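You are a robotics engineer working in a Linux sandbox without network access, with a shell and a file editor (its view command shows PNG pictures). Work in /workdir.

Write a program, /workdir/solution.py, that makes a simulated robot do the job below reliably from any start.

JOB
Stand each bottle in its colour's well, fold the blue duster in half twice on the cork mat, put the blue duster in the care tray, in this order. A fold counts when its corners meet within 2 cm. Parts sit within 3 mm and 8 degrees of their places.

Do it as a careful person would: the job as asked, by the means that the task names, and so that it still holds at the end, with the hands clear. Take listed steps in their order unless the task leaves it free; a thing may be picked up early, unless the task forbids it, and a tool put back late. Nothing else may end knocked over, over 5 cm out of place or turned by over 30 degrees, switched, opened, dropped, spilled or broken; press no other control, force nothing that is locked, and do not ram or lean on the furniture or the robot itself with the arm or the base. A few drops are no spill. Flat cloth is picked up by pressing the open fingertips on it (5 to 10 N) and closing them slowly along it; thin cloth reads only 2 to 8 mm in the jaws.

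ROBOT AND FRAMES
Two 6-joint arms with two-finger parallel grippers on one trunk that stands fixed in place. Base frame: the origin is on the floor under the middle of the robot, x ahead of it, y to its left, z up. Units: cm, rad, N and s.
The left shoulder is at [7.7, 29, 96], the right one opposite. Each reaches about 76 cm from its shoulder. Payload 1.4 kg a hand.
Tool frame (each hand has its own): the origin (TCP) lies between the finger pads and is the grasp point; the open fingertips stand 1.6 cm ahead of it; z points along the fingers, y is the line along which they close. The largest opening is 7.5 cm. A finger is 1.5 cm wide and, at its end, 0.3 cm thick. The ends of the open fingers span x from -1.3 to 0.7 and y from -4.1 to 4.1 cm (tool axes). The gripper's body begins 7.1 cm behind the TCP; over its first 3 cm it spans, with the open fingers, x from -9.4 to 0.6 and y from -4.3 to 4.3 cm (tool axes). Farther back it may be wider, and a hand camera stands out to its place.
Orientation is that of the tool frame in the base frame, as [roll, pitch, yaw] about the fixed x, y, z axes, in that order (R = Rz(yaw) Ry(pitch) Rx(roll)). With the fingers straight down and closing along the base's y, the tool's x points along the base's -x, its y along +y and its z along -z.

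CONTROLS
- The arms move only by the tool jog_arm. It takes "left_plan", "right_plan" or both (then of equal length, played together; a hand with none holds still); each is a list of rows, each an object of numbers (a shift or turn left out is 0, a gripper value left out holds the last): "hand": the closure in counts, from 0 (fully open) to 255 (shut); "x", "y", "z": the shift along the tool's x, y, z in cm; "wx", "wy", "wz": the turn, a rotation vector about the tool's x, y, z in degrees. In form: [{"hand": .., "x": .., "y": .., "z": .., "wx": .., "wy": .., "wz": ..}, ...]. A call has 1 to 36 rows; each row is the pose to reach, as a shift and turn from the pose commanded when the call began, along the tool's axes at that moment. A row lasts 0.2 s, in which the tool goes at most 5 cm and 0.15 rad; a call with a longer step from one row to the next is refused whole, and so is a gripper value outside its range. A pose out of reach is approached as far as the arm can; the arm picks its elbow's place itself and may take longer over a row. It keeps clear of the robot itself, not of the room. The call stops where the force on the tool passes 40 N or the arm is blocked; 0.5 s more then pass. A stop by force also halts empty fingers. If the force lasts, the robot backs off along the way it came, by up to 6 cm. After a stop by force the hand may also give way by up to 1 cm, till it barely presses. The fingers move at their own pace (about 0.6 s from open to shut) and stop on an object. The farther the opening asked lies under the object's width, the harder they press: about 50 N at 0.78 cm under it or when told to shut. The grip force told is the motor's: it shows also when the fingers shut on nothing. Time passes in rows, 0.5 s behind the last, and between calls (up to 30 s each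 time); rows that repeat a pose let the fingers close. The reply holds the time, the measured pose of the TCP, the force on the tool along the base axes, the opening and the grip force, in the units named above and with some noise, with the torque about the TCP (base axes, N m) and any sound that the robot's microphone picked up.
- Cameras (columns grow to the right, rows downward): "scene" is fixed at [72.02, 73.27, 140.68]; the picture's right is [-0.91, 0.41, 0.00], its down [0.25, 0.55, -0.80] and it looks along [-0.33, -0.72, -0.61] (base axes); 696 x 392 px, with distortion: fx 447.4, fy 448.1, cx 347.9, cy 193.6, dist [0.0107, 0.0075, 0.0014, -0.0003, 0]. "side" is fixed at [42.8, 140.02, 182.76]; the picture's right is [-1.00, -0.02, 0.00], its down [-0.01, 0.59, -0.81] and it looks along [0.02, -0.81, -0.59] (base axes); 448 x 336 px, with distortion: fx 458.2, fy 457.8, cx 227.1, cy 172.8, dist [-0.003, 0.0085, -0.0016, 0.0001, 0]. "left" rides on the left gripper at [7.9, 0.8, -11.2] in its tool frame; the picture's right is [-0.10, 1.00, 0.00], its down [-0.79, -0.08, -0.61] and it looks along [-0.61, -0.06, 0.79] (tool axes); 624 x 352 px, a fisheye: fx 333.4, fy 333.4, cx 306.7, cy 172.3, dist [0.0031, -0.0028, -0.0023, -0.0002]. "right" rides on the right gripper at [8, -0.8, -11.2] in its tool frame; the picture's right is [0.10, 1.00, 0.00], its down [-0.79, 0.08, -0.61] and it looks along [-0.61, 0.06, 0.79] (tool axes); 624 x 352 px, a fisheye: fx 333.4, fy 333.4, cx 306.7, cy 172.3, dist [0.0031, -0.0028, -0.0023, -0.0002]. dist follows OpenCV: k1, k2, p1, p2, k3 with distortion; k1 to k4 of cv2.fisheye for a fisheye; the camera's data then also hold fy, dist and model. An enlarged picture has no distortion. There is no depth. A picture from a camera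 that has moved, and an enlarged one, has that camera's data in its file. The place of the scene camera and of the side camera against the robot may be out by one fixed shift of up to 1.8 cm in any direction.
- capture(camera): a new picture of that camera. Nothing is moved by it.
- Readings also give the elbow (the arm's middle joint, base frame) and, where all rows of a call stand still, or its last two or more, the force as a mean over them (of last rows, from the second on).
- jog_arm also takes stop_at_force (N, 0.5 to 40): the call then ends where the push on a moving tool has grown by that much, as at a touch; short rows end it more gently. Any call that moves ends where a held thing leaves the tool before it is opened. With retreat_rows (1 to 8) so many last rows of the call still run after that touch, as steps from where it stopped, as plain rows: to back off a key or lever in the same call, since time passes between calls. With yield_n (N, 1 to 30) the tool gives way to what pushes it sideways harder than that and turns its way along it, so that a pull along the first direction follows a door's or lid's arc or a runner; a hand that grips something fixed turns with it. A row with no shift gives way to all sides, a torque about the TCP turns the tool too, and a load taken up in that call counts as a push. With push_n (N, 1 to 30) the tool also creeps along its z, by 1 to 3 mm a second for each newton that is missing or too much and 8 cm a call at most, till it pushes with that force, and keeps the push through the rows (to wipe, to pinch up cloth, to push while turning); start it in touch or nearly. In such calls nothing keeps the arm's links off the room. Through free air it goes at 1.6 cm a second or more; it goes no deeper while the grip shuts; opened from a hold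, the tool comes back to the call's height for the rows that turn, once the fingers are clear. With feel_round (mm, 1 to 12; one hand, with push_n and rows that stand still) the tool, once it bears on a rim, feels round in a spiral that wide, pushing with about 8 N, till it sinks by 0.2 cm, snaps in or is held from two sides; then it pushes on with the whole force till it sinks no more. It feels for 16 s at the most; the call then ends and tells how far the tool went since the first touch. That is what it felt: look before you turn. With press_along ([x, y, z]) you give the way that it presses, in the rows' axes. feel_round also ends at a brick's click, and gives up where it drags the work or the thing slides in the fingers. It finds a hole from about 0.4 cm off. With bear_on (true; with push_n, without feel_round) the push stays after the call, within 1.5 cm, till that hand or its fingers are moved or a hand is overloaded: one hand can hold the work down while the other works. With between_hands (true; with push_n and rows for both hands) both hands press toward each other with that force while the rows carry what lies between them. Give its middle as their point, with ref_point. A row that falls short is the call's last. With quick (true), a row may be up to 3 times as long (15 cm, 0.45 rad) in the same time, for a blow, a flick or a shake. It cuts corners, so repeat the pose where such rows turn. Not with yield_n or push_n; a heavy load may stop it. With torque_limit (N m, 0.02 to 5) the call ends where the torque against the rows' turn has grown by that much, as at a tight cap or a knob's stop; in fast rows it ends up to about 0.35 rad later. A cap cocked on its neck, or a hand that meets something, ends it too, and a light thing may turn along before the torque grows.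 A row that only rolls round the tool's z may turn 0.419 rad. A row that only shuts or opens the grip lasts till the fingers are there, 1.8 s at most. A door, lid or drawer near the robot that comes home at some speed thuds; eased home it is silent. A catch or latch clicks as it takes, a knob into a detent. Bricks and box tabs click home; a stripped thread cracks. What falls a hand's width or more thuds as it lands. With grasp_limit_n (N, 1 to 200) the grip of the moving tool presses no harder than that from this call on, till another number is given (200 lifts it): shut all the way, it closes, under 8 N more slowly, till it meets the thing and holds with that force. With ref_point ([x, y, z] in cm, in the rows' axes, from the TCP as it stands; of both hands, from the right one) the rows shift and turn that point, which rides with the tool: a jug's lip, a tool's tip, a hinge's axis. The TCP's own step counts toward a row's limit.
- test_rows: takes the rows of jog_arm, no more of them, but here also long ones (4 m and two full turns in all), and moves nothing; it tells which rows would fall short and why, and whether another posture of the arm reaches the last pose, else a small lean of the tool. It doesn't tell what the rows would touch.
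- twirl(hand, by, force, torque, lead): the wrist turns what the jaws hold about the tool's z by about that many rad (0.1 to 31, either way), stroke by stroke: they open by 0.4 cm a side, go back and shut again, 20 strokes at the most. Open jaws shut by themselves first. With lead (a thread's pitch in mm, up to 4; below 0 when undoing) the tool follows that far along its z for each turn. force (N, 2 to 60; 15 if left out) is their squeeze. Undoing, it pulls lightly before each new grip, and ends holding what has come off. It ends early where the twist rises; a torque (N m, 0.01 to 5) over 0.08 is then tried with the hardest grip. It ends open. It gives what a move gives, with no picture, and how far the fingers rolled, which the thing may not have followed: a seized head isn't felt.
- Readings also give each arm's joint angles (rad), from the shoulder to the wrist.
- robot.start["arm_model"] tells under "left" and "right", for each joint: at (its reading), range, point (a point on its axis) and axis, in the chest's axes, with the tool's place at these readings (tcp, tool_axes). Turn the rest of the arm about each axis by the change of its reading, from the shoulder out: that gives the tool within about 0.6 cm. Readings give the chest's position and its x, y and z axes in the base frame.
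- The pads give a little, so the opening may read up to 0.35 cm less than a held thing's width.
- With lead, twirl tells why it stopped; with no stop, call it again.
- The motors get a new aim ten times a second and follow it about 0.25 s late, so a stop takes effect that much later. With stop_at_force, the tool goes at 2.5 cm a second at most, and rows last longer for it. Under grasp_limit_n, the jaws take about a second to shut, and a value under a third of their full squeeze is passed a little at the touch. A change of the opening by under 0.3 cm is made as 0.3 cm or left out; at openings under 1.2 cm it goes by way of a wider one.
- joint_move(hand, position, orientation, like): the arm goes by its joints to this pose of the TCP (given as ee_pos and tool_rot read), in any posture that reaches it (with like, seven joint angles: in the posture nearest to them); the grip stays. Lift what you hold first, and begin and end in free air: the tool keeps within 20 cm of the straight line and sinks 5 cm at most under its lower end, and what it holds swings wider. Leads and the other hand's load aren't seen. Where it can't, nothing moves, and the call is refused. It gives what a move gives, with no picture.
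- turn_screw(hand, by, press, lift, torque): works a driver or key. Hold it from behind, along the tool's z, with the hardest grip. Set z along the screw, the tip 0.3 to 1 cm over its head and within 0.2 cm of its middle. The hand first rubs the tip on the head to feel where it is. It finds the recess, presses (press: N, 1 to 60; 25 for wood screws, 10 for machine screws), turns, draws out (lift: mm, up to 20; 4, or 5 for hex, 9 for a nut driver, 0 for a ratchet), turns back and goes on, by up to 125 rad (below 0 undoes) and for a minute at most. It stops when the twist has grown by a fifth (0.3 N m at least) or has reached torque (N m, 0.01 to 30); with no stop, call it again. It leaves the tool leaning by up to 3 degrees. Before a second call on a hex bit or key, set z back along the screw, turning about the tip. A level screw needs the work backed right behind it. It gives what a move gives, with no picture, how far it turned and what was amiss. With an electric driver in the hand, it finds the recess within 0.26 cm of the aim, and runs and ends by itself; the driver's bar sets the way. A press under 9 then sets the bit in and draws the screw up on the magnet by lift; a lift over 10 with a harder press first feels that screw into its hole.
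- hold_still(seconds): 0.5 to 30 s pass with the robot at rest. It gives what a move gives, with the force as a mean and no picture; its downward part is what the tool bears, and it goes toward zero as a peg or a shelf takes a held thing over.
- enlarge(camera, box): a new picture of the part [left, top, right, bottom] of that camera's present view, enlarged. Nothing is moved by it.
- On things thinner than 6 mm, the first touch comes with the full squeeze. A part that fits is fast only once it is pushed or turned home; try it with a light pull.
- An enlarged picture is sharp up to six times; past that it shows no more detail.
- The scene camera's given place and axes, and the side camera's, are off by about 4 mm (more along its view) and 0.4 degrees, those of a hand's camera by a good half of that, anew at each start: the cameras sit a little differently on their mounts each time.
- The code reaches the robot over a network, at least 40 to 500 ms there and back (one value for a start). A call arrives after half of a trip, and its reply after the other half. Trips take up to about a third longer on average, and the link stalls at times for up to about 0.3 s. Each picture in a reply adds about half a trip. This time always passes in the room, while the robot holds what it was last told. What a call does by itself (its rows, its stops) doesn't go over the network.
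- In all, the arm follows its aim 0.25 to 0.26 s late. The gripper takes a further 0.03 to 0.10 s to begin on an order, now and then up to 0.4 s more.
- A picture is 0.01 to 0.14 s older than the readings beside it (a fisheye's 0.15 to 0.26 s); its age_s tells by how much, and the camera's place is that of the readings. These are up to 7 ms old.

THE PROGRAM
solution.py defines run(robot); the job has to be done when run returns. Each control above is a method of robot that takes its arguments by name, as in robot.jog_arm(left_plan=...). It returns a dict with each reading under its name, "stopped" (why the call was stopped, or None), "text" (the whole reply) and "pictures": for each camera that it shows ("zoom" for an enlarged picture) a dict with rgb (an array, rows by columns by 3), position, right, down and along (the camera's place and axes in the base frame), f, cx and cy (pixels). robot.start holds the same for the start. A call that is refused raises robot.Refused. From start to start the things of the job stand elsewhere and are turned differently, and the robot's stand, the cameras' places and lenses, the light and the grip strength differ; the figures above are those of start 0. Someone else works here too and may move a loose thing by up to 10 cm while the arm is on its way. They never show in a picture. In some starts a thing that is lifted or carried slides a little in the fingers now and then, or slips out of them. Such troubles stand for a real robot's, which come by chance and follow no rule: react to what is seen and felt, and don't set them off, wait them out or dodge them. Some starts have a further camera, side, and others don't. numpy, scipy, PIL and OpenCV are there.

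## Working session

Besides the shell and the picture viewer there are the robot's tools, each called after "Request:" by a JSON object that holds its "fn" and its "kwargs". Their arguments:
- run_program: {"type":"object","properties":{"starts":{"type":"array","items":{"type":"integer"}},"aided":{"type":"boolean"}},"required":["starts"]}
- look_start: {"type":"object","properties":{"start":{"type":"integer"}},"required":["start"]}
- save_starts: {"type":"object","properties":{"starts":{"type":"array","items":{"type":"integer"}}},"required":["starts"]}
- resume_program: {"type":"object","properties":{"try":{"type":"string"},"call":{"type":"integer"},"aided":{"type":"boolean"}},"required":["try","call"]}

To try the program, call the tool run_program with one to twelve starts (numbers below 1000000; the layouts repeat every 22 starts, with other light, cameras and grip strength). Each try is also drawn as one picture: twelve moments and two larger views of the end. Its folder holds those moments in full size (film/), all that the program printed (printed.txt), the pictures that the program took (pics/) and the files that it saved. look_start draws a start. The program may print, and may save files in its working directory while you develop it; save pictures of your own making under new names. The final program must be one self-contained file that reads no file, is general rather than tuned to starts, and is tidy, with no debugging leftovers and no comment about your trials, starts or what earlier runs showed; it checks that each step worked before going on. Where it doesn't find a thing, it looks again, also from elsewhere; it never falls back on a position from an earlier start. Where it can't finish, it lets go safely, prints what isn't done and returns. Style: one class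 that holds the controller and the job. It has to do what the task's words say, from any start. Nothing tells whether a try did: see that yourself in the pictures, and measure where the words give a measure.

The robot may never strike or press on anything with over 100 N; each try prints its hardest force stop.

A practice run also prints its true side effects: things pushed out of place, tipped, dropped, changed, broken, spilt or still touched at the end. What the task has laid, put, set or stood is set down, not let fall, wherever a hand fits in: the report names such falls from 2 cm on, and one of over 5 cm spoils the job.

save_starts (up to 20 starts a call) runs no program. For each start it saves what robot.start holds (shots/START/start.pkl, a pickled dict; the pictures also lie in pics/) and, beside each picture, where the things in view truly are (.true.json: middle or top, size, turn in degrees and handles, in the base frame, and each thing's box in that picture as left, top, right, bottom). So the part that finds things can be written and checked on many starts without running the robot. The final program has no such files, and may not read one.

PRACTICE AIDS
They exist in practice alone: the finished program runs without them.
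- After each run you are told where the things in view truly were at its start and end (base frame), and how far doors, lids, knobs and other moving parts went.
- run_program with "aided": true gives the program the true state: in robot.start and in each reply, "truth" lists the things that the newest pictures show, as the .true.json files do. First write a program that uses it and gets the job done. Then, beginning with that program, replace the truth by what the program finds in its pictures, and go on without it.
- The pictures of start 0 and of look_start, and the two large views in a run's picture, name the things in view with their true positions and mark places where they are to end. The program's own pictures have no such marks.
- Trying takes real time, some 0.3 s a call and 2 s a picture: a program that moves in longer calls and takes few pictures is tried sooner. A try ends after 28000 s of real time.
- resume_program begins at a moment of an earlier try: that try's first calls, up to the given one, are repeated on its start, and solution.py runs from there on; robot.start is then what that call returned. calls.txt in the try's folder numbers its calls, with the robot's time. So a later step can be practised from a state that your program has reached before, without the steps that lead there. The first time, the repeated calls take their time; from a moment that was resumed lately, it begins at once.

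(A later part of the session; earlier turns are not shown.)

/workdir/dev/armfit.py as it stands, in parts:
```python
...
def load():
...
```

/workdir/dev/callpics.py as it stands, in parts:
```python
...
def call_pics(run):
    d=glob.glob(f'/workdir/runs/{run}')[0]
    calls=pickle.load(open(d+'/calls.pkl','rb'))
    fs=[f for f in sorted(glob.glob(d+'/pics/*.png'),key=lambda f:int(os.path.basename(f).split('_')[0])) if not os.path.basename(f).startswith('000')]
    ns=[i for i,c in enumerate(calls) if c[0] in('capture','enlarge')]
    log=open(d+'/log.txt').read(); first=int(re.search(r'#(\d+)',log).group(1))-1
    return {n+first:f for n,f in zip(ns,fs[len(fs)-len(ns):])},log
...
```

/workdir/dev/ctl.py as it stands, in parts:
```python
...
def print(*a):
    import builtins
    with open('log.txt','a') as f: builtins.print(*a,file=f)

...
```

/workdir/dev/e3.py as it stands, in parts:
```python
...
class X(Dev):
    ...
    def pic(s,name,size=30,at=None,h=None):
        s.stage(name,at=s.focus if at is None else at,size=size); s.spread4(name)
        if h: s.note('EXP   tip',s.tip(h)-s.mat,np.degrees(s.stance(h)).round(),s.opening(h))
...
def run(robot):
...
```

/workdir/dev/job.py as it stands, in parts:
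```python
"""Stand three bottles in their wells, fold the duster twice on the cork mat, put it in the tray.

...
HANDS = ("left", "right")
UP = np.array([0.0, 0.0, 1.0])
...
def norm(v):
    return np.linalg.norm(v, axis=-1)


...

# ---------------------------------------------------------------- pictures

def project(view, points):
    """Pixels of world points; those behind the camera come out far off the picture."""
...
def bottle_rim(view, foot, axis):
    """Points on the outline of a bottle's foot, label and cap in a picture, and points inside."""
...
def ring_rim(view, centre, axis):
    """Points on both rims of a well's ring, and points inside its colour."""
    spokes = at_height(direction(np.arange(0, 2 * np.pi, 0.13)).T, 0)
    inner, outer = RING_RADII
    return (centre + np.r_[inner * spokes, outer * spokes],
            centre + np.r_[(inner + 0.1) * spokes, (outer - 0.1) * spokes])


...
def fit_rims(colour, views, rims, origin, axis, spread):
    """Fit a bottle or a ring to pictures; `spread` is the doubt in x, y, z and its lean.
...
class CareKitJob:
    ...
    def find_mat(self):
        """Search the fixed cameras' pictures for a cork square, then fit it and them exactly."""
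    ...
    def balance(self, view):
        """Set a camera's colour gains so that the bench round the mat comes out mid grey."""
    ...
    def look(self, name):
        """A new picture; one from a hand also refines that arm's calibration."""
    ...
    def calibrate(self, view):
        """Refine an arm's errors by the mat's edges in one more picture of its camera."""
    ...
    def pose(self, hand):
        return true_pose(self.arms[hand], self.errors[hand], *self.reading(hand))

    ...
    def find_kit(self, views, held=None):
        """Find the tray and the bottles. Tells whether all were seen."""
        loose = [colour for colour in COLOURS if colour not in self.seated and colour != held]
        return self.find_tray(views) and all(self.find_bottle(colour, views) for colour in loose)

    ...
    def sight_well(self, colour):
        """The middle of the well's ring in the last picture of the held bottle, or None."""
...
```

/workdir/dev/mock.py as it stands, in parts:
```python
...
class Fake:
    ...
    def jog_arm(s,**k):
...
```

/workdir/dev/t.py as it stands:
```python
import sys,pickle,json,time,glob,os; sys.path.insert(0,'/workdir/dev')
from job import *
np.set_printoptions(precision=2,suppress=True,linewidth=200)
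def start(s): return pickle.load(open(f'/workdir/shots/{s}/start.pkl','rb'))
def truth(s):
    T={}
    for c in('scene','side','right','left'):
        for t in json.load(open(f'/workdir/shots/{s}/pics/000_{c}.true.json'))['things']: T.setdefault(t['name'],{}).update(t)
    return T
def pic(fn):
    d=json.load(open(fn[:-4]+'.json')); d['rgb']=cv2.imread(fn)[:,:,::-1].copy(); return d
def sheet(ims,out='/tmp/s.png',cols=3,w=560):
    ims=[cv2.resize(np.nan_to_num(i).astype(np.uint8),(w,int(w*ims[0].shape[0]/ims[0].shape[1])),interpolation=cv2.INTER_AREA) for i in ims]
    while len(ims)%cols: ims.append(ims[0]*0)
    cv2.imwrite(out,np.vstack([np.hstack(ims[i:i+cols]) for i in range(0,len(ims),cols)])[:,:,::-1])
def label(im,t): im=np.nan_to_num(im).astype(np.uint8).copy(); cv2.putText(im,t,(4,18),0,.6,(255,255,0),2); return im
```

```bash
cd /workdir; awk '/BOX/{exit} {print}' runs/055_start16/log.txt | grep -v -E 'capture' | sed -e 's/jog_arm//' | cut -c1-100 | sed -n '/t49.2/,/#125/p' | grep -v -E '^held' | head -120; sed -n '/#12[0-9] /,/#200 /p' runs/055_start16/log.txt | grep -E '^(ring|step)' | head -40
```

```text
  #40 t49.2  n=1 {'grasp_limit_n': 40} r [43.48, -2.71, 81.22] F[0.1, -0.1, 0.7] w3.5
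  #41 t50.3  n=2  r [43.02, -3.14, 84.93] F[0.4, -0.7, -1.0] w3.5
  #43 t52.7  n=2  r [44.39, -6.67, 85.8] F[-0.1, 0.5, -2.0] w3.5
  #45 t56.8  n=10  r [51.32, -27.92, 85.65] F[-0.7, 0.3, -1.5] w3.5
  #49 t60.7  n=3  r [55.19, -28.05, 85.65] F[-1.5, 0.2, -0.4] w3.5
  #51 t63.3  n=2  r [59.33, -27.93, 85.6] F[-1.0, -0.2, -1.0] w3.5
  #53 t65.8  n=2  r [63.1, -27.9, 85.38] F[-2.5, -0.3, 0.1] w3.5
ring [ 64.39 -27.08  77.26] [-0.11 -0.08  0.29] 0.37
  #55 t68.0  n=1  r [63.41, -27.44, 85.46] F[-1.1, 0.7, -0.6] w3.5
step 1.40 [-0.14 -0.    1.38]
  #56 t68.8  n=1  r [63.56, -27.48, 84.84] F[0.1, 0.0, -0.2] w3.5
step 0.70 [-0.01 -0.03  0.76]
  #57 t70.2  n=3  r [63.75, -27.39, 84.02] F[-1.1, -1.2, 4.3] w3.5
step -1.00 [ 0.26  0.07 -0.09]
  #58 t71.2  n=2  r [63.87, -27.44, 83.93] F[-4.9, -1.3, 7.1] w3.5
step -1.00 [ 0.48  0.09 -0.2 ]
  #59 t72.0  n=1  r [62.84, -27.37, 84.31] F[-1.0, 0.7, -1.5] w3.5
  #60 t72.8  n=1  r [63.3, -27.38, 86.18] F[0.3, 0.1, -0.6] w3.5
  #62 t75.2  n=2  r [59.18, -27.34, 85.34] F[1.9, 0.8, -0.8] w3.5
  #64 t78.0  n=4  r [51.56, -27.27, 85.29] F[1.6, 0.5, -1.2] w3.5
  #68 t81.6  n=3  r [55.63, -27.34, 86.02] F[-0.4, 0.3, -0.7] w3.5
  #70 t84.0  n=2  r [59.73, -27.52, 85.46] F[-0.9, 0.0, -0.9] w3.5
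  #72 t86.3  n=2  r [63.53, -27.72, 85.49] F[-2.2, -0.1, -0.9] w3.5
ring [ 64.83 -26.79  76.63] [ 0.32  0.3  -0.34] 0.23
  #74 t88.6  n=1  r [63.96, -27.52, 84.94] F[1.1, 0.5, -1.0] w3.5
step 1.40 [0.01 0.02 1.35]
  #75 t89.4  n=1  r [64.02, -27.53, 84.46] F[0.7, 0.5, -1.1] w3.5
step 0.70 [0.09 0.02 0.87]
  #76 t90.2  n=1  r [64.11, -27.5, 84.18] F[1.2, -0.1, -0.7] w3.5
step 0.47 [0.26 0.03 0.57]
  #77 t91.2  n=1  r [64.04, -27.46, 84.13] F[-1.8, 1.4, 1.0] w3.5
step 0.30 [0.17 0.07 0.52]
  #78 t92.1  n=1  r [64.09, -27.6, 84.18] F[1.2, -0.5, 0.2] w3.5
step 0.30 [ 0.22 -0.07  0.57]
  #79 t92.9  n=1  r [64.08, -27.5, 84.14] F[0.0, -0.2, 1.0] w3.5
step 0.30 [0.22 0.03 0.53]
  #80 t93.7  n=1  r [64.08, -27.57, 84.14] F[-0.2, -0.2, 2.7] w3.5
step 0.30 [ 0.19 -0.04  0.54]
  #81 t94.9  n=3  r [64.46, -27.44, 83.99] F[-2.0, -0.6, 5.7] w3.5
step -1.00 [0.77 0.13 0.34]
  #82 t96.1  n=3  r [64.53, -27.63, 83.94] F[-0.1, -0.5, 6.0] w3.5
step -1.00 [ 0.88 -0.03  0.28]
  #83 t96.9  n=1  r [63.2, -27.71, 83.93] F[-2.4, 0.5, 0.2] w3.5
  #84 t97.8  n=1  r [62.4, -27.63, 84.39] F[0.8, 0.4, -1.2] w3.5
  #86 t100.0  n=2  r [59.54, -27.71, 85.87] F[1.4, -0.6, -0.8] w3.5
  #88 t102.8  n=4  r [51.45, -27.97, 85.47] F[1.4, 0.5, -1.8] w3.5
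  #92 t106.3  n=3  r [55.55, -28.09, 85.91] F[-0.3, -0.1, -0.3] w3.5
  #94 t108.5  n=2  r [59.27, -28.06, 85.54] F[-2.2, -0.5, -1.2] w3.5
  #96 t110.9  n=2  r [63.42, -27.93, 85.59] F[-1.3, 0.0, -0.8] w3.5
ring [ 64.51 -26.75  76.89] [ 0.    0.24 -0.08] 0.30
  #98 t113.0  n=1  r [63.64, -27.52, 85.18] F[-0.8, -0.3, -1.3] w3.5
step 1.40 [-0.03 -0.08  1.28]
  #99 t113.8  n=1  r [63.68, -27.5, 84.82] F[1.6, -0.8, -0.8] w3.5
step 0.70 [ 0.12 -0.04  0.89]
  #100 t114.6  n=1  r [63.53, -27.4, 84.52] F[0.2, -0.1, -0.1] w3.5
step 0.49 [-0.06  0.06  0.6 ]
  #101 t115.8  n=3  r [63.57, -27.41, 82.81] F[0.5, -0.5, -0.8] w3.5
step -1.00 [-0.05  0.05 -1.11]
  #102 t116.8  n=2  r [63.55, -27.44, 81.7] F[-4.3, -2.0, 5.0] w3.5
step -2.50 [-0.07  0.02 -2.23]
  #103 t117.9  n=1  r [63.91, -27.44, 81.94] F[1.1, 0.9, 0.4] w5.49
  #104 t119.1  n=3  r [58.52, -30.13, 87.5] F[1.2, 0.0, -0.4] w5.49
seated [ 0.05 -0.19  0.08] [-0.  0.  1.] 0.83
plans {green: (1.26, 0.55)}
  #108 t124.6  n=8  r [48.51, -4.41, 88.59] F[0.4, -0.4, 0.3] w5.98
  #110 t127.5  n=4  r [52.09, -2.23, 81.01] F[-2.5, -1.5, 0.7] w5.98
  #111 t129.1  n=1 {'grasp_limit_n': 40} r [52.13, -2.2, 81.01] F[-0.8, -0.4, 0.4] w3.5
  #112 t130.3  n=3  r [51.59, -4.42, 84.73] F[1.9, 0.9, -1.0] w3.5
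  #114 t132.7  n=2  r [51.63, -8.2, 85.35] F[2.1, 1.2, -1.7] w3.5
  #116 t134.9  n=2  r [51.17, -12.46, 85.45] F[-1.5, -0.2, -1.4] w3.5
  #120 t138.4  n=3  r [55.31, -12.2, 85.93] F[-2.1, 0.1, -1.3] w3.5
  #122 t140.6  n=2  r [59.3, -12.25, 85.54] F[-3.7, 0.5, -1.0] w3.5
  #124 t142.7  n=2  r [63.81, -12.34, 85.37] F[-3.1, -1.1, -1.4] w3.5
ring [ 65.34 -12.13  77.96] [0.94 0.06 0.98] 0.44
  #126 t145.1  n=2  r [64.08, -12.3, 85.96] F[-3.4, -0.9, -1.0] w3.5
step 1.40 [-0.55  0.01  0.9 ]
  #127 t145.8  n=1  r [64.65, -12.33, 85.89] F[-2.7, -0.4, -0.2] w3.5
step 0.50 [0.17 0.03 0.78]
  #128 t146.7  n=1  r [64.37, -12.39, 84.88] F[-0.8, 0.3, -0.8] w3.5
step 0.38 [-0.2  -0.09 -0.2 ]
  #129 t147.7  n=1  r [64.36, -12.34, 84.95] F[-3.9, -0.8, -2.1] w3.5
step -0.20 [-0.15  0.02 -0.16]
  #130 t148.7  n=2  r [64.68, -12.31, 84.52] F[3.5, 0.4, -1.5] w3.5
step -1.00 [ 0.26  0.06 -0.61]
  #131 t149.9  n=3  r [65.11, -12.16, 84.02] F[-3.3, -1.0, 1.4] w3.5
step -2.50 [ 0.79  0.24 -1.15]
  #132 t151.1  n=3  r [65.13, -12.18, 84.0] F[0.3, -0.4, 5.3] w3.5
step -2.50 [ 0.83  0.21 -1.17]
  #133 t152.1  n=2  r [64.01, -12.35, 86.03] F[-2.8, -0.7, -0.9] w3.5
  #134 t153.0  n=1  r [63.78, -12.51, 85.01] F[-1.5, -0.5, -1.5] w3.5
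  #136 t155.2  n=2  r [60.72, -12.35, 85.22] F[2.4, 0.0, -0.6] w3.5
  #138 t157.4  n=5  r [51.57, -12.15, 86.02] F[1.4, 0.1, -0.8] w3.5
  #142 t160.7  n=3  r [55.5, -12.17, 85.91] F[-2.8, 0.1, -0.9] w3.5
  #144 t163.0  n=2  r [59.55, -12.34, 85.68] F[-3.1, -0.9, -0.9] w3.5
  #146 t165.3  n=2  r [63.56, -12.34, 85.62] F[-3.4, -0.3, -0.8] w3.5
ring [ 65.21 -11.99  77.97] [0.81 0.2  0.99] 0.37
  #148 t167.7  n=2  r [64.46, -12.32, 86.32] F[-4.0, -0.7, -1.1] w3.5
step 1.40 [-0.03 -0.    1.19]
  #149 t168.5  n=1  r [64.44, -12.29, 85.54] F[2.2, 0.1, -1.1] w3.5
step 0.70 [-0.1   0.    0.42]
  #150 t169.7  n=3  r [64.47, -12.33, 84.2] F[1.7, 0.2, 0.2] w3.5
step -1.00 [ 0.06  0.01 -0.94]
  #151 t170.9  n=3  r [64.96, -11.98, 84.07] F[0.6, 0.9, 2.0] w3.5
step -2.50 [ 0.8   0.49 -1.15]
  #152 t172.2  n=3  r [64.91, -11.97, 83.94] F[-1.8, -0.6, 3.7] w3.5
step -2.50 [ 0.74  0.46 -1.27]
  #153 t173.0  n=1  r [64.13, -12.33, 86.56] F[-3.2, -1.1, -1.0] w3.5
  #154 t173.8  n=1  r [63.96, -12.47, 84.52] F[2.7, 1.0, -2.0] w3.5
  #156 t176.0  n=2  r [59.97, -12.71, 84.53] F[2.4, 0.9, -0.5] w3.5
  #158 t178.0  n=4  r [51.2, -12.36, 85.67] F[2.3, 0.1, -1.7] w3.5
  #162 t181.4  n=3  r [55.15, -12.4, 86.29] F[-3.0, -1.0, -1.7] w3.5
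  #164 t183.6  n=2  r [59.67, -12.35, 85.8] F[-1.5, -0.8, -0.3] w3.5
  #166 t185.9  n=2  r [63.51, -12.28, 85.13] F[-2.6, -0.8, -1.3] w3.5
ring [ 65.13 -12.03  77.88] [0.73 0.16 0.91] 0.40
  #168 t188.4  n=3  r [64.21, -12.53, 86.63] F[-2.2, -0.4, -0.8] w3.5
step 1.40 [-0.24 -0.14  1.63]
  #169 t189.4  n=2  r [64.69, -12.32, 85.76] F[-0.4, -0.1, -0.5] w3.5
step 0.70 [0.27 0.07 0.74]
  #170 t190.2  n=1  r [64.22, -12.47, 84.85] F[2.8, 1.3, -0.4] w3.5
step 0.34 [-0.27 -0.11 -0.14]
ring [ 65.34 -12.13  77.96] [0.94 0.06 0.98] 0.44
step 1.40 [-0.55  0.01  0.9 ]
step 0.50 [0.17 0.03 0.78]
step 0.38 [-0.2  -0.09 -0.2 ]
step -0.20 [-0.15  0.02 -0.16]
step -1.00 [ 0.26  0.06 -0.61]
step -2.50 [ 0.79  0.24 -1.15]
step -2.50 [ 0.83  0.21 -1.17]
ring [ 65.21 -11.99  77.97] [0.81 0.2  0.99] 0.37
step 1.40 [-0.03 -0.    1.19]
step 0.70 [-0.1   0.    0.42]
step -1.00 [ 0.06  0.01 -0.94]
step -2.50 [ 0.8   0.49 -1.15]
step -2.50 [ 0.74  0.46 -1.27]
ring [ 65.13 -12.03  77.88] [0.73 0.16 0.91] 0.40
step 1.40 [-0.24 -0.14  1.63]
step 0.70 [0.27 0.07 0.74]
step 0.34 [-0.27 -0.11 -0.14]
step -0.14 [-0.06 -0.03 -0.25]
step -1.00 [ 0.13  0.03 -0.83]
step -2.50 [ 1.2   0.27 -0.94]
step -2.50 [ 1.08  0.34 -1.13]
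```

```bash
cd /workdir/dev; python3 - <<'EOF'
from callpics import *
c=pickle.load(open('../runs/055_start16/calls.pkl','rb'))
for n in (54,73,97,125,147):
    for t in c[n][2].get('truth') or []:
        if 'polish' in t['name'] or 'cleaner' in t['name'] or 'well' in t['name']: print(n,t['name'],t.get('centre'),t.get('foot_top_z'),t.get('tilt'))
m,_=call_pics('055_start16')
sheet([label(np.clip(pic(m[n])['rgb'][:200,130:480]*1.3,0,255),str(n)) for n in (54,73,97,125,147,167)],cols=3,w=470)
EOF
```

```text
54 polish bottle [52.6, -3.1, 79.4] [74.0, 84.8] 0
54 cleaner bottle [63.3, -27.7, 83.7] [78.3, 89.1] 0
73 polish bottle [52.6, -3.1, 79.4] [74.0, 84.8] 0
73 cleaner bottle [63.7, -27.3, 83.9] [78.3, 89.4] 3
97 polish bottle [52.6, -3.1, 79.4] [74.0, 84.8] 0
97 cleaner bottle [63.6, -27.7, 83.9] [78.4, 89.4] 3
125 polish bottle [63.4, -12.5, 83.4] [78.0, 88.8] 0
125 cleaner bottle [63.6, -27.3, 80.0] [74.6, 85.4] 0
147 polish bottle [63.3, -12.5, 83.8] [78.4, 89.2] 0
147 cleaner bottle [63.6, -27.3, 80.0] [74.6, 85.4] 0
```

View /tmp/s.png

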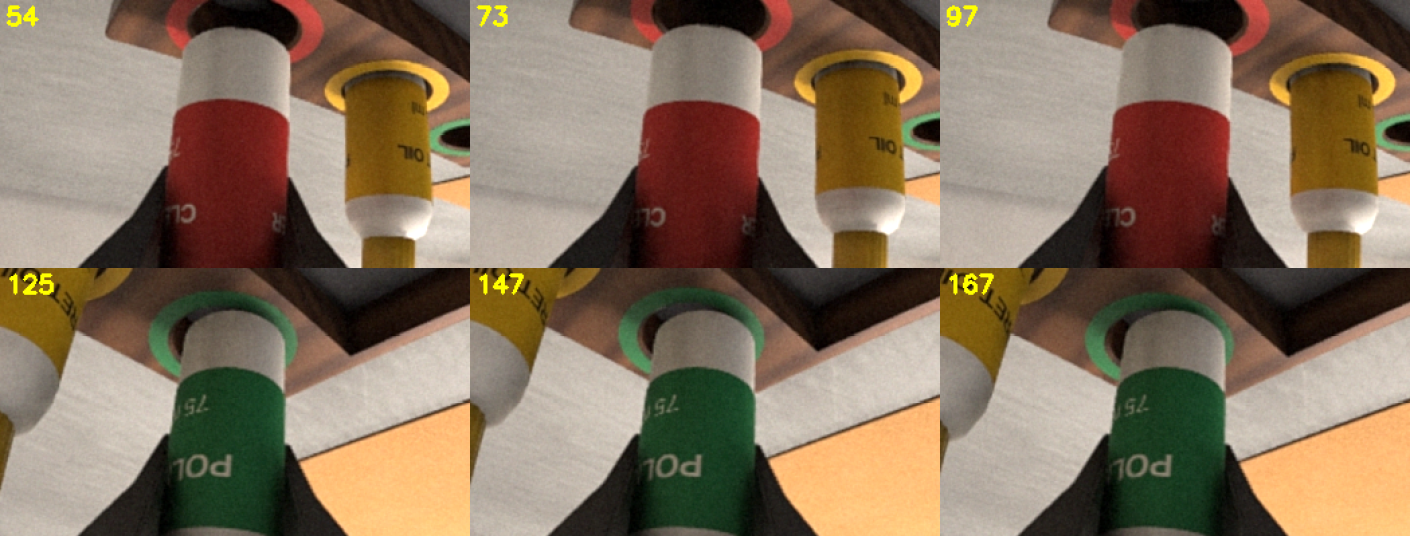

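```bash
cd /workdir/dev; cat mock.py | head -50; ls ../runs/055_start16 | head -30; python3 - <<'EOF'
import pickle
c=pickle.load(open('../runs/055_start16/calls.pkl','rb'))
for n in (52,54,118,119,125,139,140,310,330):
    if n<len(c):
        for t in c[n][2].get('truth') or []:
            if 'tray' in t['name']: print(n,{k:v for k,v in t.items() if k not in('box',)})
EOF
```

```text
"""Dry run of the duster steps on an ideal robot, with synthetic maps."""
from harness import *
import glob
class Fake:
    def __init__(s,st): s.st=dict(st); s.f=open('/tmp/mock.log','w'); s.n=0; s.truth={}; s.t=0; s.calls=[]
    def jog_arm(s,**k):
        s.n+=1; rows=0
        for h in HANDS:
            if h+'_plan' in k:
                P=k[h+'_plan']; rows=len(P); r=P[-1]; R=Rotation.from_euler('xyz',s.st[h+'_tool_rot']).as_matrix()
                d=np.array([r['x'],r['y'],r['z']])
                if 'stop_at_force' in k: d=d*0.11
                s.st[h+'_ee_pos']=(np.array(s.st[h+'_ee_pos'])+R@d).tolist()
                s.st[h+'_tool_rot']=Rotation.from_matrix(R@turn(np.radians([r['wx'],r['wy'],r['wz']]))).as_euler('xyz').tolist()
                if 'hand' in r: s.st[h+'_gripper_width']=max(.2,7.5*(1-r['hand']/255))
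        s.t+=.2*rows+.7; s.st=dict(s.st,stopped=None,text=''); return s.st
class M(Dev):
    def look(s,n): return s.views[n]
    def look_closer(s,n,p): return s.views[n]
    def shift_seen(s,*a): return np.zeros(2)
    def save(s): pass
    def planned(s,*a): pass
    def find_tray(s,*a): return True
    def stage(s,n,*a,**k): print('  ',n,round(s.robot.t),*[(s.tip(h)-s.mat).round(1) for h in HANDS],*[np.degrees(s.stance(h)).round() for h in HANDS])
    def move(s,paths,**k):
        w=min(s.margin(h,p) for h in paths for p in paths[h]); n=len(next(iter(paths.values())))
        g=min(s.gaps({h:paths[h][i] for h in paths}).min() for i in range(n))
        if w<0.04 or g<2: print('     tight: margin %.2f gap %.1f'%(w,g),[f.name for f in traceback.extract_stack()[-5:-1]])
        return super().move(paths,**k)
    def sight_corner(s,h,guess,inward,reach): return SimpleNamespace(place=guess,inward=inward,wrong=0.01)
    def note(s,*v):
        if v[0] in('stances','BOX'): print('      ',*[fmt(x) for x in v])
    def look_at_duster(s,hands):
        g=plane_grid(s.duster_place,34,.2); w=s.work_place(); P=s.script.pop(0)
        if len(P)==2: c,size=P; P=np.array(c)+(SQUARE+.5)*size
        mask=cv2.fillPoly(np.zeros(g.shape[:2],np.uint8),[((np.array(P)+w-g[0,0])/.2).round().astype(np.int32)],1)>0
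        return make_map(g,mask,mask&False,[])
def dry(v,ck='018_start4',mat=None):
    j=restore(M,sorted(glob.glob(f'/workdir/runs/{ck}/ck*'),key=lambda f:int(f.split('ck')[-1][:-4]))[0]); j.robot=Fake(j.state); j.v=v; j.rounds=9
    if mat is not None:
        d=np.array(mat)-j.mat[:2]; j.mat[:2]+=d; j.tray.bed+=d; j.tray.middle+=d; j.duster_place=j.mat[:2].copy()
        for b in j.bottles.values(): b[:2]+=d
    j.script=[[(20,8),(14,17),(20,27),(25,17)],[(2,14),(20,-2),(27,3),(27,27),(20,30)],[(-2,0),(28,0),(28,25),(1,25)],[(-2,29.3),(28,29.3),(28,4),(1,4)],((-2,0),(26,29.2)),((0,0),(14.4,29.3)),((0,15),(14.4,14.3)),((-6,-26),(14.4,14.3))]
    t=time.time(); j.fold_and_stow_duster(); print('sim',j.robot.t,'cpu',time.time()-t)
calls.pkl
calls.txt
film
film.png
log.txt
map331.pkl
map355.pkl
map366.pkl
map383.pkl
map401.pkl
map406.pkl
map411.pkl
map417.pkl
map432.pkl
map437.pkl
map442.pkl
map448.pkl
map463.pkl
map468.pkl
map473.pkl
map479.pkl
map486.pkl
map508.pkl
map525.pkl
map542.pkl
pics
printed.txt
recs.pkl
solution.py
52 {'name': 'care tray', 'top': [49.0, -20.0, 74.6], 'size': [22.0, 22.0], 'yaw': -90.0}
52 {'name': 'care tray', 'centre': [52.0, -20.0, 75.5], 'size': [23.6, 29.6, 3.0], 'yaw': -90.0, 'tilt': 0, 'foot_top_z': [74.0, 77.0]}
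54 {'name': 'care tray', 'top': [49.0, -20.0, 74.6], 'size': [22.0, 22.0], 'yaw': -90.0}
54 {'name': 'care tray', 'centre': [52.0, -20.0, 75.5], 'size': [23.6, 29.6, 3.0], 'yaw': -90.0, 'tilt': 0, 'foot_top_z': [74.0, 77.0]}
118 {'name': 'care tray', 'top': [49.0, -20.0, 74.6], 'size': [22.0, 22.0], 'yaw': -90.0}
118 {'name': 'care tray', 'centre': [52.0, -20.0, 75.5], 'size': [23.6, 29.6, 3.0], 'yaw': -90.0, 'tilt': 0, 'foot_top_z': [74.0, 77.0]}
119 {'name': 'care tray', 'top': [49.0, -20.0, 74.6], 'size': [22.0, 22.0], 'yaw': -90.0}
119 {'name': 'care tray', 'centre': [52.0, -20.0, 75.5], 'size': [23.6, 29.6, 3.0], 'yaw': -90.0, 'tilt': 0, 'foot_top_z': [74.0, 77.0]}
125 {'name': 'care tray', 'top': [49.0, -20.0, 74.6], 'size': [22.0, 22.0], 'yaw': -90.0}
125 {'name': 'care tray', 'centre': [52.0, -20.0, 75.5], 'size': [23.6, 29.6, 3.0], 'yaw': -90.0, 'tilt': 0, 'foot_top_z': [74.0, 77.0]}
139 {'name': 'care tray', 'top': [49.0, -20.0, 74.6], 'size': [22.0, 22.0], 'yaw': -90.0}
139 {'name': 'care tray', 'centre': [52.0, -20.0, 75.5], 'size': [23.6, 29.6, 3.0], 'yaw': -90.0, 'tilt': 0, 'foot_top_z': [74.0, 77.0]}
140 {'name': 'care tray', 'top': [49.0, -20.0, 74.6], 'size': [22.0, 22.0], 'yaw': -90.0}
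140 {'name': 'care tray', 'centre': [52.0, -20.0, 75.5], 'size': [23.6, 29.6, 3.0], 'yaw': -90.0, 'tilt': 0, 'foot_top_z': [74.0, 77.0]}
310 {'name': 'care tray', 'top': [49.0, -20.0, 74.6], 'size': [22.0, 22.0], 'yaw': -90.0}
310 {'name': 'care tray', 'centre': [52.0, -20.0, 75.5], 'size': [23.6, 29.6, 3.0], 'yaw': -90.0, 'tilt': 0, 'foot_top_z': [74.0, 77.0]}
330 {'name': 'care tray', 'top': [49.0, -20.0, 74.6], 'size': [22.0, 22.0], 'yaw': -90.0}
330 {'name': 'care tray', 'centre': [52.0, -20.0, 75.5], 'size': [23.6, 29.6, 3.0], 'yaw': -90.0, 'tilt': 0, 'foot_top_z': [74.0, 77.0]}
```

```bash
cd /workdir/dev; cat > replay.py <<'EOF'
from callpics import *
import job as J
J.STEADYING_TIME=0
class Tape:
    def __init__(s,run):
        s.dir=glob.glob(f'/workdir/runs/{run}')[0]; s.calls=pickle.load(open(s.dir+'/calls.pkl','rb')); s.files,s.log=call_pics(run); s.n=0
        st=int(run.split('start')[1]); fs={c:f'{s.dir}/pics/000_{c}.png' for c in('scene','side','left','right')}
        s.start=dict(s.calls[0][2],pictures={c:pic(f) for c,f in fs.items() if os.path.exists(f)}) if os.path.exists(fs['scene']) else start(st)
    def capture(s,camera): return {'pictures':{camera:pic(s.files[s.n])}}
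def replay(run,cls=CareKitJob):
    """yields (job,n,view,truth) at each capture"""
    r=Tape(run); j=cls(r); j.find_mat()
    for h in HANDS: j.calibrate(j.views[h])
    for v in j.views.values(): j.balance(v)
    T={t['name']:t for t in r.calls[0][2]['truth'] if 'top' in t}; j.off=j.mat-T['cork mat']['top']
    for n,(name,k,rep) in enumerate(r.calls):
        r.n=n
        if name=='enlarge': return
        if name=='capture': yield j,n,j.look(k['camera']),{t['name']:t for t in rep.get('truth') or []}
        elif n: j.state=rep
NAME=dict(red='cleaner bottle',yellow='fret oil bottle',green='polish bottle')
def draw(view,pts,im,col):
    for p in project(view,pts): cv2.circle(im,tuple(int(x) for x in (p*3+1)),2,col,-1)
EOF
cat > /tmp/r1.py <<'EOF'
import sys; sys.path.insert(0,'/workdir/dev')
from replay import *
ims=[]
for j,n,v,T in replay('055_start16'):
    if n==8: j.find_kit([j.views[c] for c in ('scene','side','right') if c in j.views]); print(j.off,j.wells)
    if n in(125,147):
        t=T['polish bottle']; foot=np.array(t['centre'])-5.4*UP+j.off; print('true foot',foot,'tcp',j.pose('right')[0])
        im=cv2.resize(np.clip(v.rgb,0,255).astype(np.uint8),None,fx=3,fy=3)
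        f,a,sh=fit_rims('green',[v],bottle_rim,foot,UP,[.5,.5,.7,.06]); print(f,a,sh); draw(v,bottle_rim(v,f,a)[0],im,(255,0,0))
        p,ax=j.pose('right'); j.grip=(f-p)@ax,a@ax
        ring=j.sight_well('green'); print(ring,j.wells['green']); draw(v,ring_rim(v,ring,UP)[0],im,(255,255,0)); draw(v,ring_rim(v,j.wells['green'],UP)[0],im,(0,0,255))
        ims.append(im[:700,550:1300])
    if n>147: break
sheet(ims,cols=2,w=700)
EOF
python3 /tmp/r1.py
```

```text
[ 1.    0.5  -0.03] {'red': array([ 64.55, -26.95,  76.97]), 'yellow': array([ 64.5 , -19.65,  76.97]), 'green': array([ 64.45, -12.2 ,  76.97])}
true foot [ 64.4  -12.    77.97] tcp [ 64.91 -12.12  84.11]
[ 64.63 -12.13  78.17] [0.02 0.01 1.  ] 0.872093023255814
[ 65.34 -12.13  77.95] [ 64.45 -12.2   76.97]
true foot [ 64.3  -12.    78.37] tcp [ 64.44 -12.04  84.24]
[ 64.38 -12.01  78.46] [0.02 0.01 1.  ] 0.8837209302325582
[ 65.21 -11.99  77.97] [ 64.45 -12.2   76.97]
```

View /tmp/s.png

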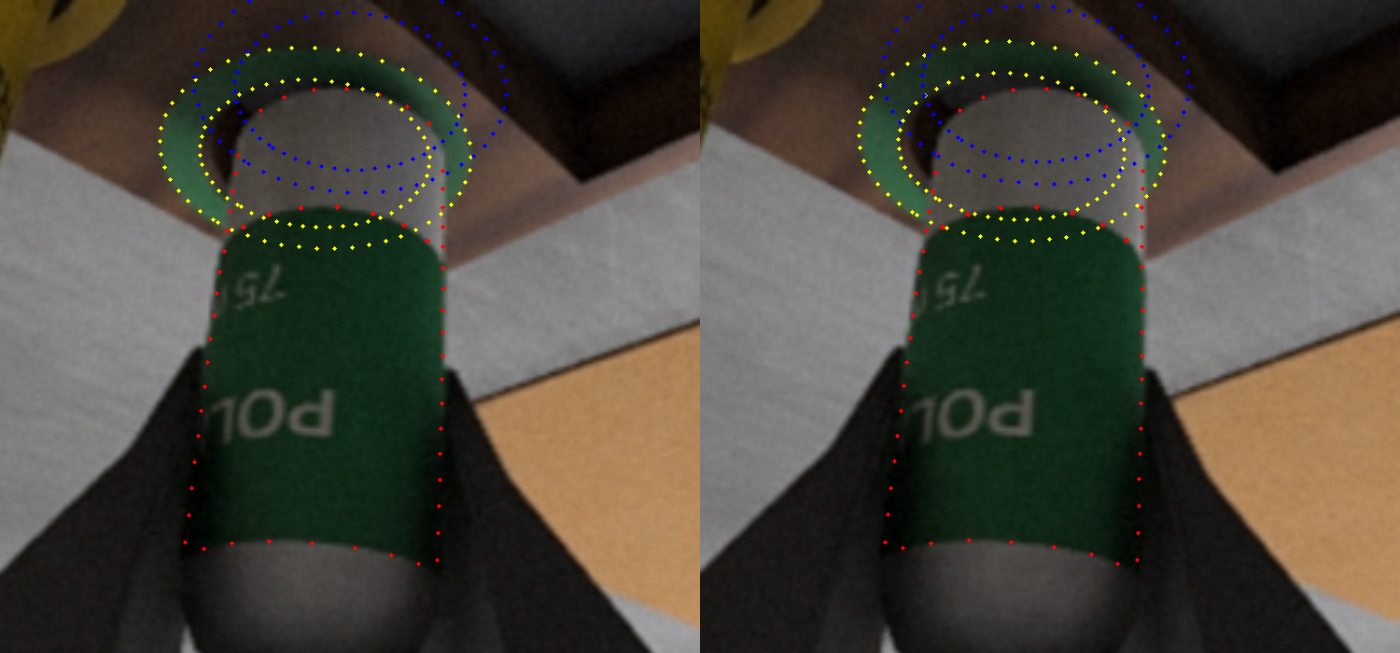

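```bash
cd /workdir/dev; python3 - <<'EOF'
from callpics import *
for run in('055_start16','055_start1','055_start0','055_start8'):
    c=pickle.load(open(f'../runs/{run}/calls.pkl','rb')); m,_=call_pics(run); st=None; out=[]
    for n,(name,k,r) in enumerate(c):
        if name=='enlarge': break
        if name=='capture':
            if k['camera']=='right':
                j=json.load(open(m[n][:-4]+'.json')); R=Rotation.from_euler('xyz',st['right_tool_rot']).as_matrix(); p=np.array(st['right_ee_pos'])+R@[8,-.8,-11.2]
                out.append((n,np.array(j['position'])-p,j.get('age_s')))
        else: st=r
    d=np.array([o[1] for o in out]); print(run,'median',np.median(d,0),'n',len(d),'>0.2:',[(o[0],o[1].round(1).tolist()) for o in out if norm(o[1]-np.median(d,0))>.2][:22],out[0][2])
print(c[9][2]['text'][:900])
EOF
```

```text
055_start16 median [ 0.08  0.16 -0.08] n 89 >0.2: [(125, [-0.2, 0.1, -0.2]), (137, [0.2, 0.2, -0.4]), (179, [-0.1, 0.1, -1.0]), (204, [-0.4, 0.0, -0.6]), (215, [-0.3, 0.1, -1.7]), (217, [0.3, 0.2, 0.1]), (269, [0.2, 0.3, -0.2]), (293, [0.2, 0.2, 0.1]), (317, [0.1, 0.2, 0.2]), (325, [-0.2, 0.2, -0.5])] 0.227
055_start1 median [-0.07  0.09 -0.09] n 40 >0.2: [(45, [-0.4, -0.1, -0.6]), (47, [0.1, 0.2, 0.1])] 0.179
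055_start0 median [ 0.14 -0.01 -0.07] n 33 >0.2: [(109, [0.3, -0.2, -0.1])] 0.196
055_start8 median [-0.03 -0.06 -0.06] n 43 >0.2: [] 0.197
t: 16.3
left_ee_pos: [28.4, 28.72, 97.37]
left_tool_rot: [-3.12, 0.045, 3.096]
left_contact_force: [0.4, -0.4, 0.1]
left_ft_torque: [-0.01, 0.0, 0.0]
left_gripper_width: 7.52
left_grasp_force: 0.0
left_joint angles: [0.042, -0.056, 0.0, 1.899, 1.255, 1.55, -0.003]
left_elbow: [6.49, 30.0, 122.4]
right_ee_pos: [27.3, -13.31, 87.83]
right_tool_rot: [-3.123, 0.489, -2.459]
right_contact_force: [0.5, 1.0, -0.2]
right_ft_torque: [0.02, -0.04, 0.02]
right_gripper_width: 6.0
right_grasp_force: 0.2
right_joint angles: [0.675, -0.195, 0.0, 2.449, 0.401, 1.587, -0.007]
right_elbow: [3.52, -32.0, 121.9]
right joints allow a turn about the tool's z of: [2.094, -2.094]
chest position: [0.0, 0.01, 96.0]
chest axes: [[1.0, 0.0, 0.0], [0.0, 1.0, 0.0], [0.0, 0.0, 1.0]]
```

```bash
cd /workdir/dev; python3 - <<'EOF'
from callpics import *
for run,rng in(('055_start16',list(range(122,137))+list(range(176,182))+list(range(211,219))),('055_start1',range(42,50))):
    c=pickle.load(open(f'../runs/{run}/calls.pkl','rb')); m,_=call_pics(run); st=None
    for n,(name,k,r) in enumerate(c):
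        if name=='capture':
            if k['camera']=='right' and n in rng:
                j=json.load(open(m[n][:-4]+'.json')); R=Rotation.from_euler('xyz',st['right_tool_rot']).as_matrix()
                A=np.array([j[a] for a in('right','down','along')]).T; M=np.array([[.1,1,0],[-.79,.08,-.61],[-.61,.06,.79]]).T; Rt=A@np.linalg.inv(M)
                print(n,'   capture tcp',np.array(j['position'])-Rt@[8,-.8,-11.2])
        elif name=='jog_arm':
            if n in rng:
                row=k['right_plan'][-1]; R=Rotation.from_euler('xyz',st['right_tool_rot']).as_matrix()
                print(n,r['t'],'rows',len(k['right_plan']),'asked',R@[row['x'],row['y'],row['z']],'got',np.array(r['right_ee_pos'])-st['right_ee_pos'],'at',r['right_ee_pos'],r['right_contact_force'])
            st=r
        else: st=r if n==0 else st
EOF
```

```text
122 140.6 rows 2 asked [ 4.02 -0.18 -0.53] got [ 3.99 -0.05 -0.39] at [59.3, -12.25, 85.54] [-3.7, 0.5, -1.0]
123    capture tcp [ 59.4  -12.07  85.55]
124 142.7 rows 2 asked [ 4.03 -0.13 -0.2 ] got [ 4.51 -0.09 -0.17] at [63.81, -12.34, 85.37] [-3.1, -1.1, -1.4]
125    capture tcp [ 63.55 -12.25  84.98]
126 145.1 rows 2 asked [ 0.7  -0.02  1.13] got [0.27 0.04 0.59] at [64.08, -12.3, 85.96] [-3.4, -0.9, -1.0]
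127 145.8 rows 1 asked [ 0.43 -0.05 -0.36] got [ 0.57 -0.03 -0.07] at [64.65, -12.33, 85.89] [-2.7, -0.4, -0.2]
128 146.7 rows 1 asked [-0.14 -0.02 -0.41] got [-0.28 -0.06 -1.01] at [64.37, -12.39, 84.88] [-0.8, 0.3, -0.8]
129 147.7 rows 1 asked [0.14 0.05 0.02] got [-0.01  0.05  0.07] at [64.36, -12.34, 84.95] [-3.9, -0.8, -2.1]
130 148.7 rows 2 asked [ 0.15  0.   -0.85] got [ 0.32  0.03 -0.43] at [64.68, -12.31, 84.52] [3.5, 0.4, -1.5]
131 149.9 rows 3 asked [-0.17 -0.01 -1.92] got [ 0.43  0.15 -0.5 ] at [65.11, -12.16, 84.02] [-3.3, -1.0, 1.4]
132 151.1 rows 3 asked [-0.6  -0.16 -1.42] got [ 0.02 -0.02 -0.02] at [65.13, -12.18, 84.0] [0.3, -0.4, 5.3]
133 152.1 rows 2 asked [-0.   -0.04  4.36] got [-1.12 -0.17  2.03] at [64.01, -12.35, 86.03] [-2.8, -0.7, -0.9]
134 153.0 rows 1 asked [ 0.    0.   -0.35] got [-0.23 -0.16 -1.02] at [63.78, -12.51, 85.01] [-1.5, -0.5, -1.5]
135    capture tcp [ 63.86 -12.34  84.91]
136 155.2 rows 2 asked [-3.17  0.28  0.52] got [-3.06  0.16  0.21] at [60.72, -12.35, 85.22] [2.4, 0.0, -0.6]
176 196.8 rows 1 asked [-0.02 -0.   -0.86] got [-0.55 -0.31 -2.05] at [63.96, -12.49, 84.5] [2.5, 0.4, 0.2]
177    capture tcp [ 63.95 -12.25  84.23]
178 199.1 rows 2 asked [-3.2   0.12  1.23] got [-3.41  0.03  0.82] at [60.55, -12.46, 85.32] [2.5, 0.3, -0.7]
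179    capture tcp [ 60.32 -12.41  84.01]
180 201.5 rows 6 asked [-9.11 -0.02  1.35] got [-9.17 -0.09  1.36] at [51.38, -12.55, 86.68] [2.3, 1.0, -0.7]
181    capture tcp [ 51.47 -12.38  86.6 ]
211 240.4 rows 2 asked [-0.02 -0.05  4.36] got [-0.29 -0.28  2.85] at [65.38, -11.94, 87.38] [-3.0, -0.1, -0.3]
212 241.2 rows 1 asked [ 0.    0.01 -0.58] got [-0.62  0.05 -1.5 ] at [64.76, -11.89, 85.88] [-2.7, 0.2, -0.9]
213    capture tcp [ 64.74 -11.75  85.66]
214 244.0 rows 3 asked [-3.24 -0.09  2.24] got [-2.99 -0.31  2.03] at [61.77, -12.2, 87.91] [2.6, -0.2, -0.6]
215    capture tcp [ 61.26 -12.18  85.66]
216 246.2 rows 5 asked [-10.52   0.08   0.1 ] got [-10.44   0.07   0.09] at [51.33, -12.13, 88.0] [0.9, -0.1, -2.4]
217    capture tcp [ 51.66 -11.92  88.17]
218 249.1 rows 4 asked [-1.35 -0.8  -2.97] got [-1.47 -0.71 -3.3 ] at [49.86, -12.84, 84.7] [1.4, 1.3, -0.7]
42 47.3 rows 4 asked [ 2.38  1.05 -8.44] got [ 2.48  1.09 -8.38] at [55.92, -8.41, 79.93] [-3.4, -0.6, 0.6]
43 48.9 rows 1 asked [0. 0. 0.] got [-0.07 -0.01 -0.23] at [55.85, -8.42, 79.7] [2.6, 0.8, 0.5]
44 49.9 rows 2 asked [-0.07 -0.04  4.76] got [0.21 0.04 4.94] at [56.06, -8.38, 84.64] [-2.1, -0.6, -1.3]
45    capture tcp [55.35 -8.62 83.65]
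46 51.8 rows 3 asked [-1.64 -3.73  0.75] got [-2.41 -4.02 -0.12] at [53.65, -12.4, 84.52] [3.5, 2.2, -1.8]
47    capture tcp [ 53.88 -12.13  84.74]
48 53.7 rows 3 asked [-0.63 -3.4   2.02] got [-0.5  -3.28  2.1 ] at [53.15, -15.68, 86.62] [1.3, 1.2, 0.7]
49    capture tcp [ 53.07 -15.64  86.53]
```

```bash
cd /workdir; cat > solution.py <<'EOF'
import numpy as np
def run(robot):
    def series(tag):
        print(tag,[np.round(robot.enlarge(camera='right',box=[300,160,320,172])['pictures']['zoom']['position'],1).tolist()[::2] for _ in range(10)])
    series('a')
    r=robot.hold_still(seconds=1); print(r['t'],r['right_ee_pos'])
    r=robot.jog_arm(right_plan=[{'z':1.0},{'z':2.0}]); print(r['t'],r['right_ee_pos']); series('b')
    r=robot.hold_still(seconds=.5); print(r['t'],r['right_ee_pos'])
EOF
```

```text
(no output)
```

Request:
{"fn": "resume_program", "kwargs": {"try": "055_start16", "call": 214}}

```text
start 16: the program ran to its end; ended at 251 s after 23 calls; force stops 0; side effects: ck bottle0 is still touched; picture: runs/074_start16/film.png
truly, at the start (base frame, cm): polish bottle middle [52.6, -3.1, 79.4], turned -98.0 degrees; fret oil bottle middle [37.1, -4.1, 79.4], turned 11.0 degrees; cleaner bottle middle [44.2, -3.8, 79.4], turned 116.0 degrees; blue duster middle [54.2, 18.0, 76.3], its own corners [[59.6, 19.0, 74.4], [55.2, 26.8, 74.4], [60.2, 17.6, 75.7], [44.8, 6.4, 74.4]], 22% lying open; cork mat top [58.0, 22.5, 74.3], turned -90.0 degrees; care tray top [49.0, -20.0, 74.6], turned -90.0 degrees; care tray middle [52.0, -20.0, 75.5], turned -90.0 degrees; red plug middle [47.0, 54.2, 74.6], turned 90.0 degrees; yellow plug middle [42.2, 55.2, 74.6], turned 90.0 degrees
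truly, at the end (base frame, cm): polish bottle middle [62.8, -11.9, 85.2], turned -69.0 degrees; fret oil bottle middle [63.6, -20.0, 80.0], turned -18.0 degrees; cleaner bottle middle [63.6, -27.3, 80.0], turned 108.0 degrees; blue duster middle [54.2, 18.0, 76.3], its own corners [[59.6, 19.0, 74.4], [55.2, 26.8, 74.4], [60.2, 17.6, 75.7], [44.8, 6.4, 74.4]], 22% lying open; cork mat top [58.0, 22.5, 74.3], turned -90.0 degrees; care tray top [49.0, -20.0, 74.6], turned -90.0 degrees; care tray middle [52.0, -20.0, 75.5], turned -90.0 degrees; yellow plug middle [42.2, 55.2, 74.6], turned 90.0 degrees; red plug middle [47.0, 54.2, 74.6], turned 90.0 degrees; green plug middle [51.8, 57.6, 74.6], turned 90.0 degrees; white plug middle [56.6, 55.0, 74.6], turned 90.0 degrees
a [[52.0, 91.4], [51.9, 90.6], [51.7, 90.2], [51.6, 90.7], [52.0, 91.0], [51.9, 90.5], [51.7, 90.2], [51.9, 90.8], [52.2, 91.0], [52.1, 91.0]]
247.2 [61.6, -12.21, 86.75]
248.2 [62.87, -11.28, 87.29]
b [[53.1, 90.8], [53.1, 90.8], [53.1, 90.8], [53.1, 90.8], [53.1, 90.8], [53.1, 90.8], [53.1, 90.8], [53.1, 90.8], [53.1, 90.8], [53.1, 90.8]]
251.1 [62.87, -11.28, 87.3]
```

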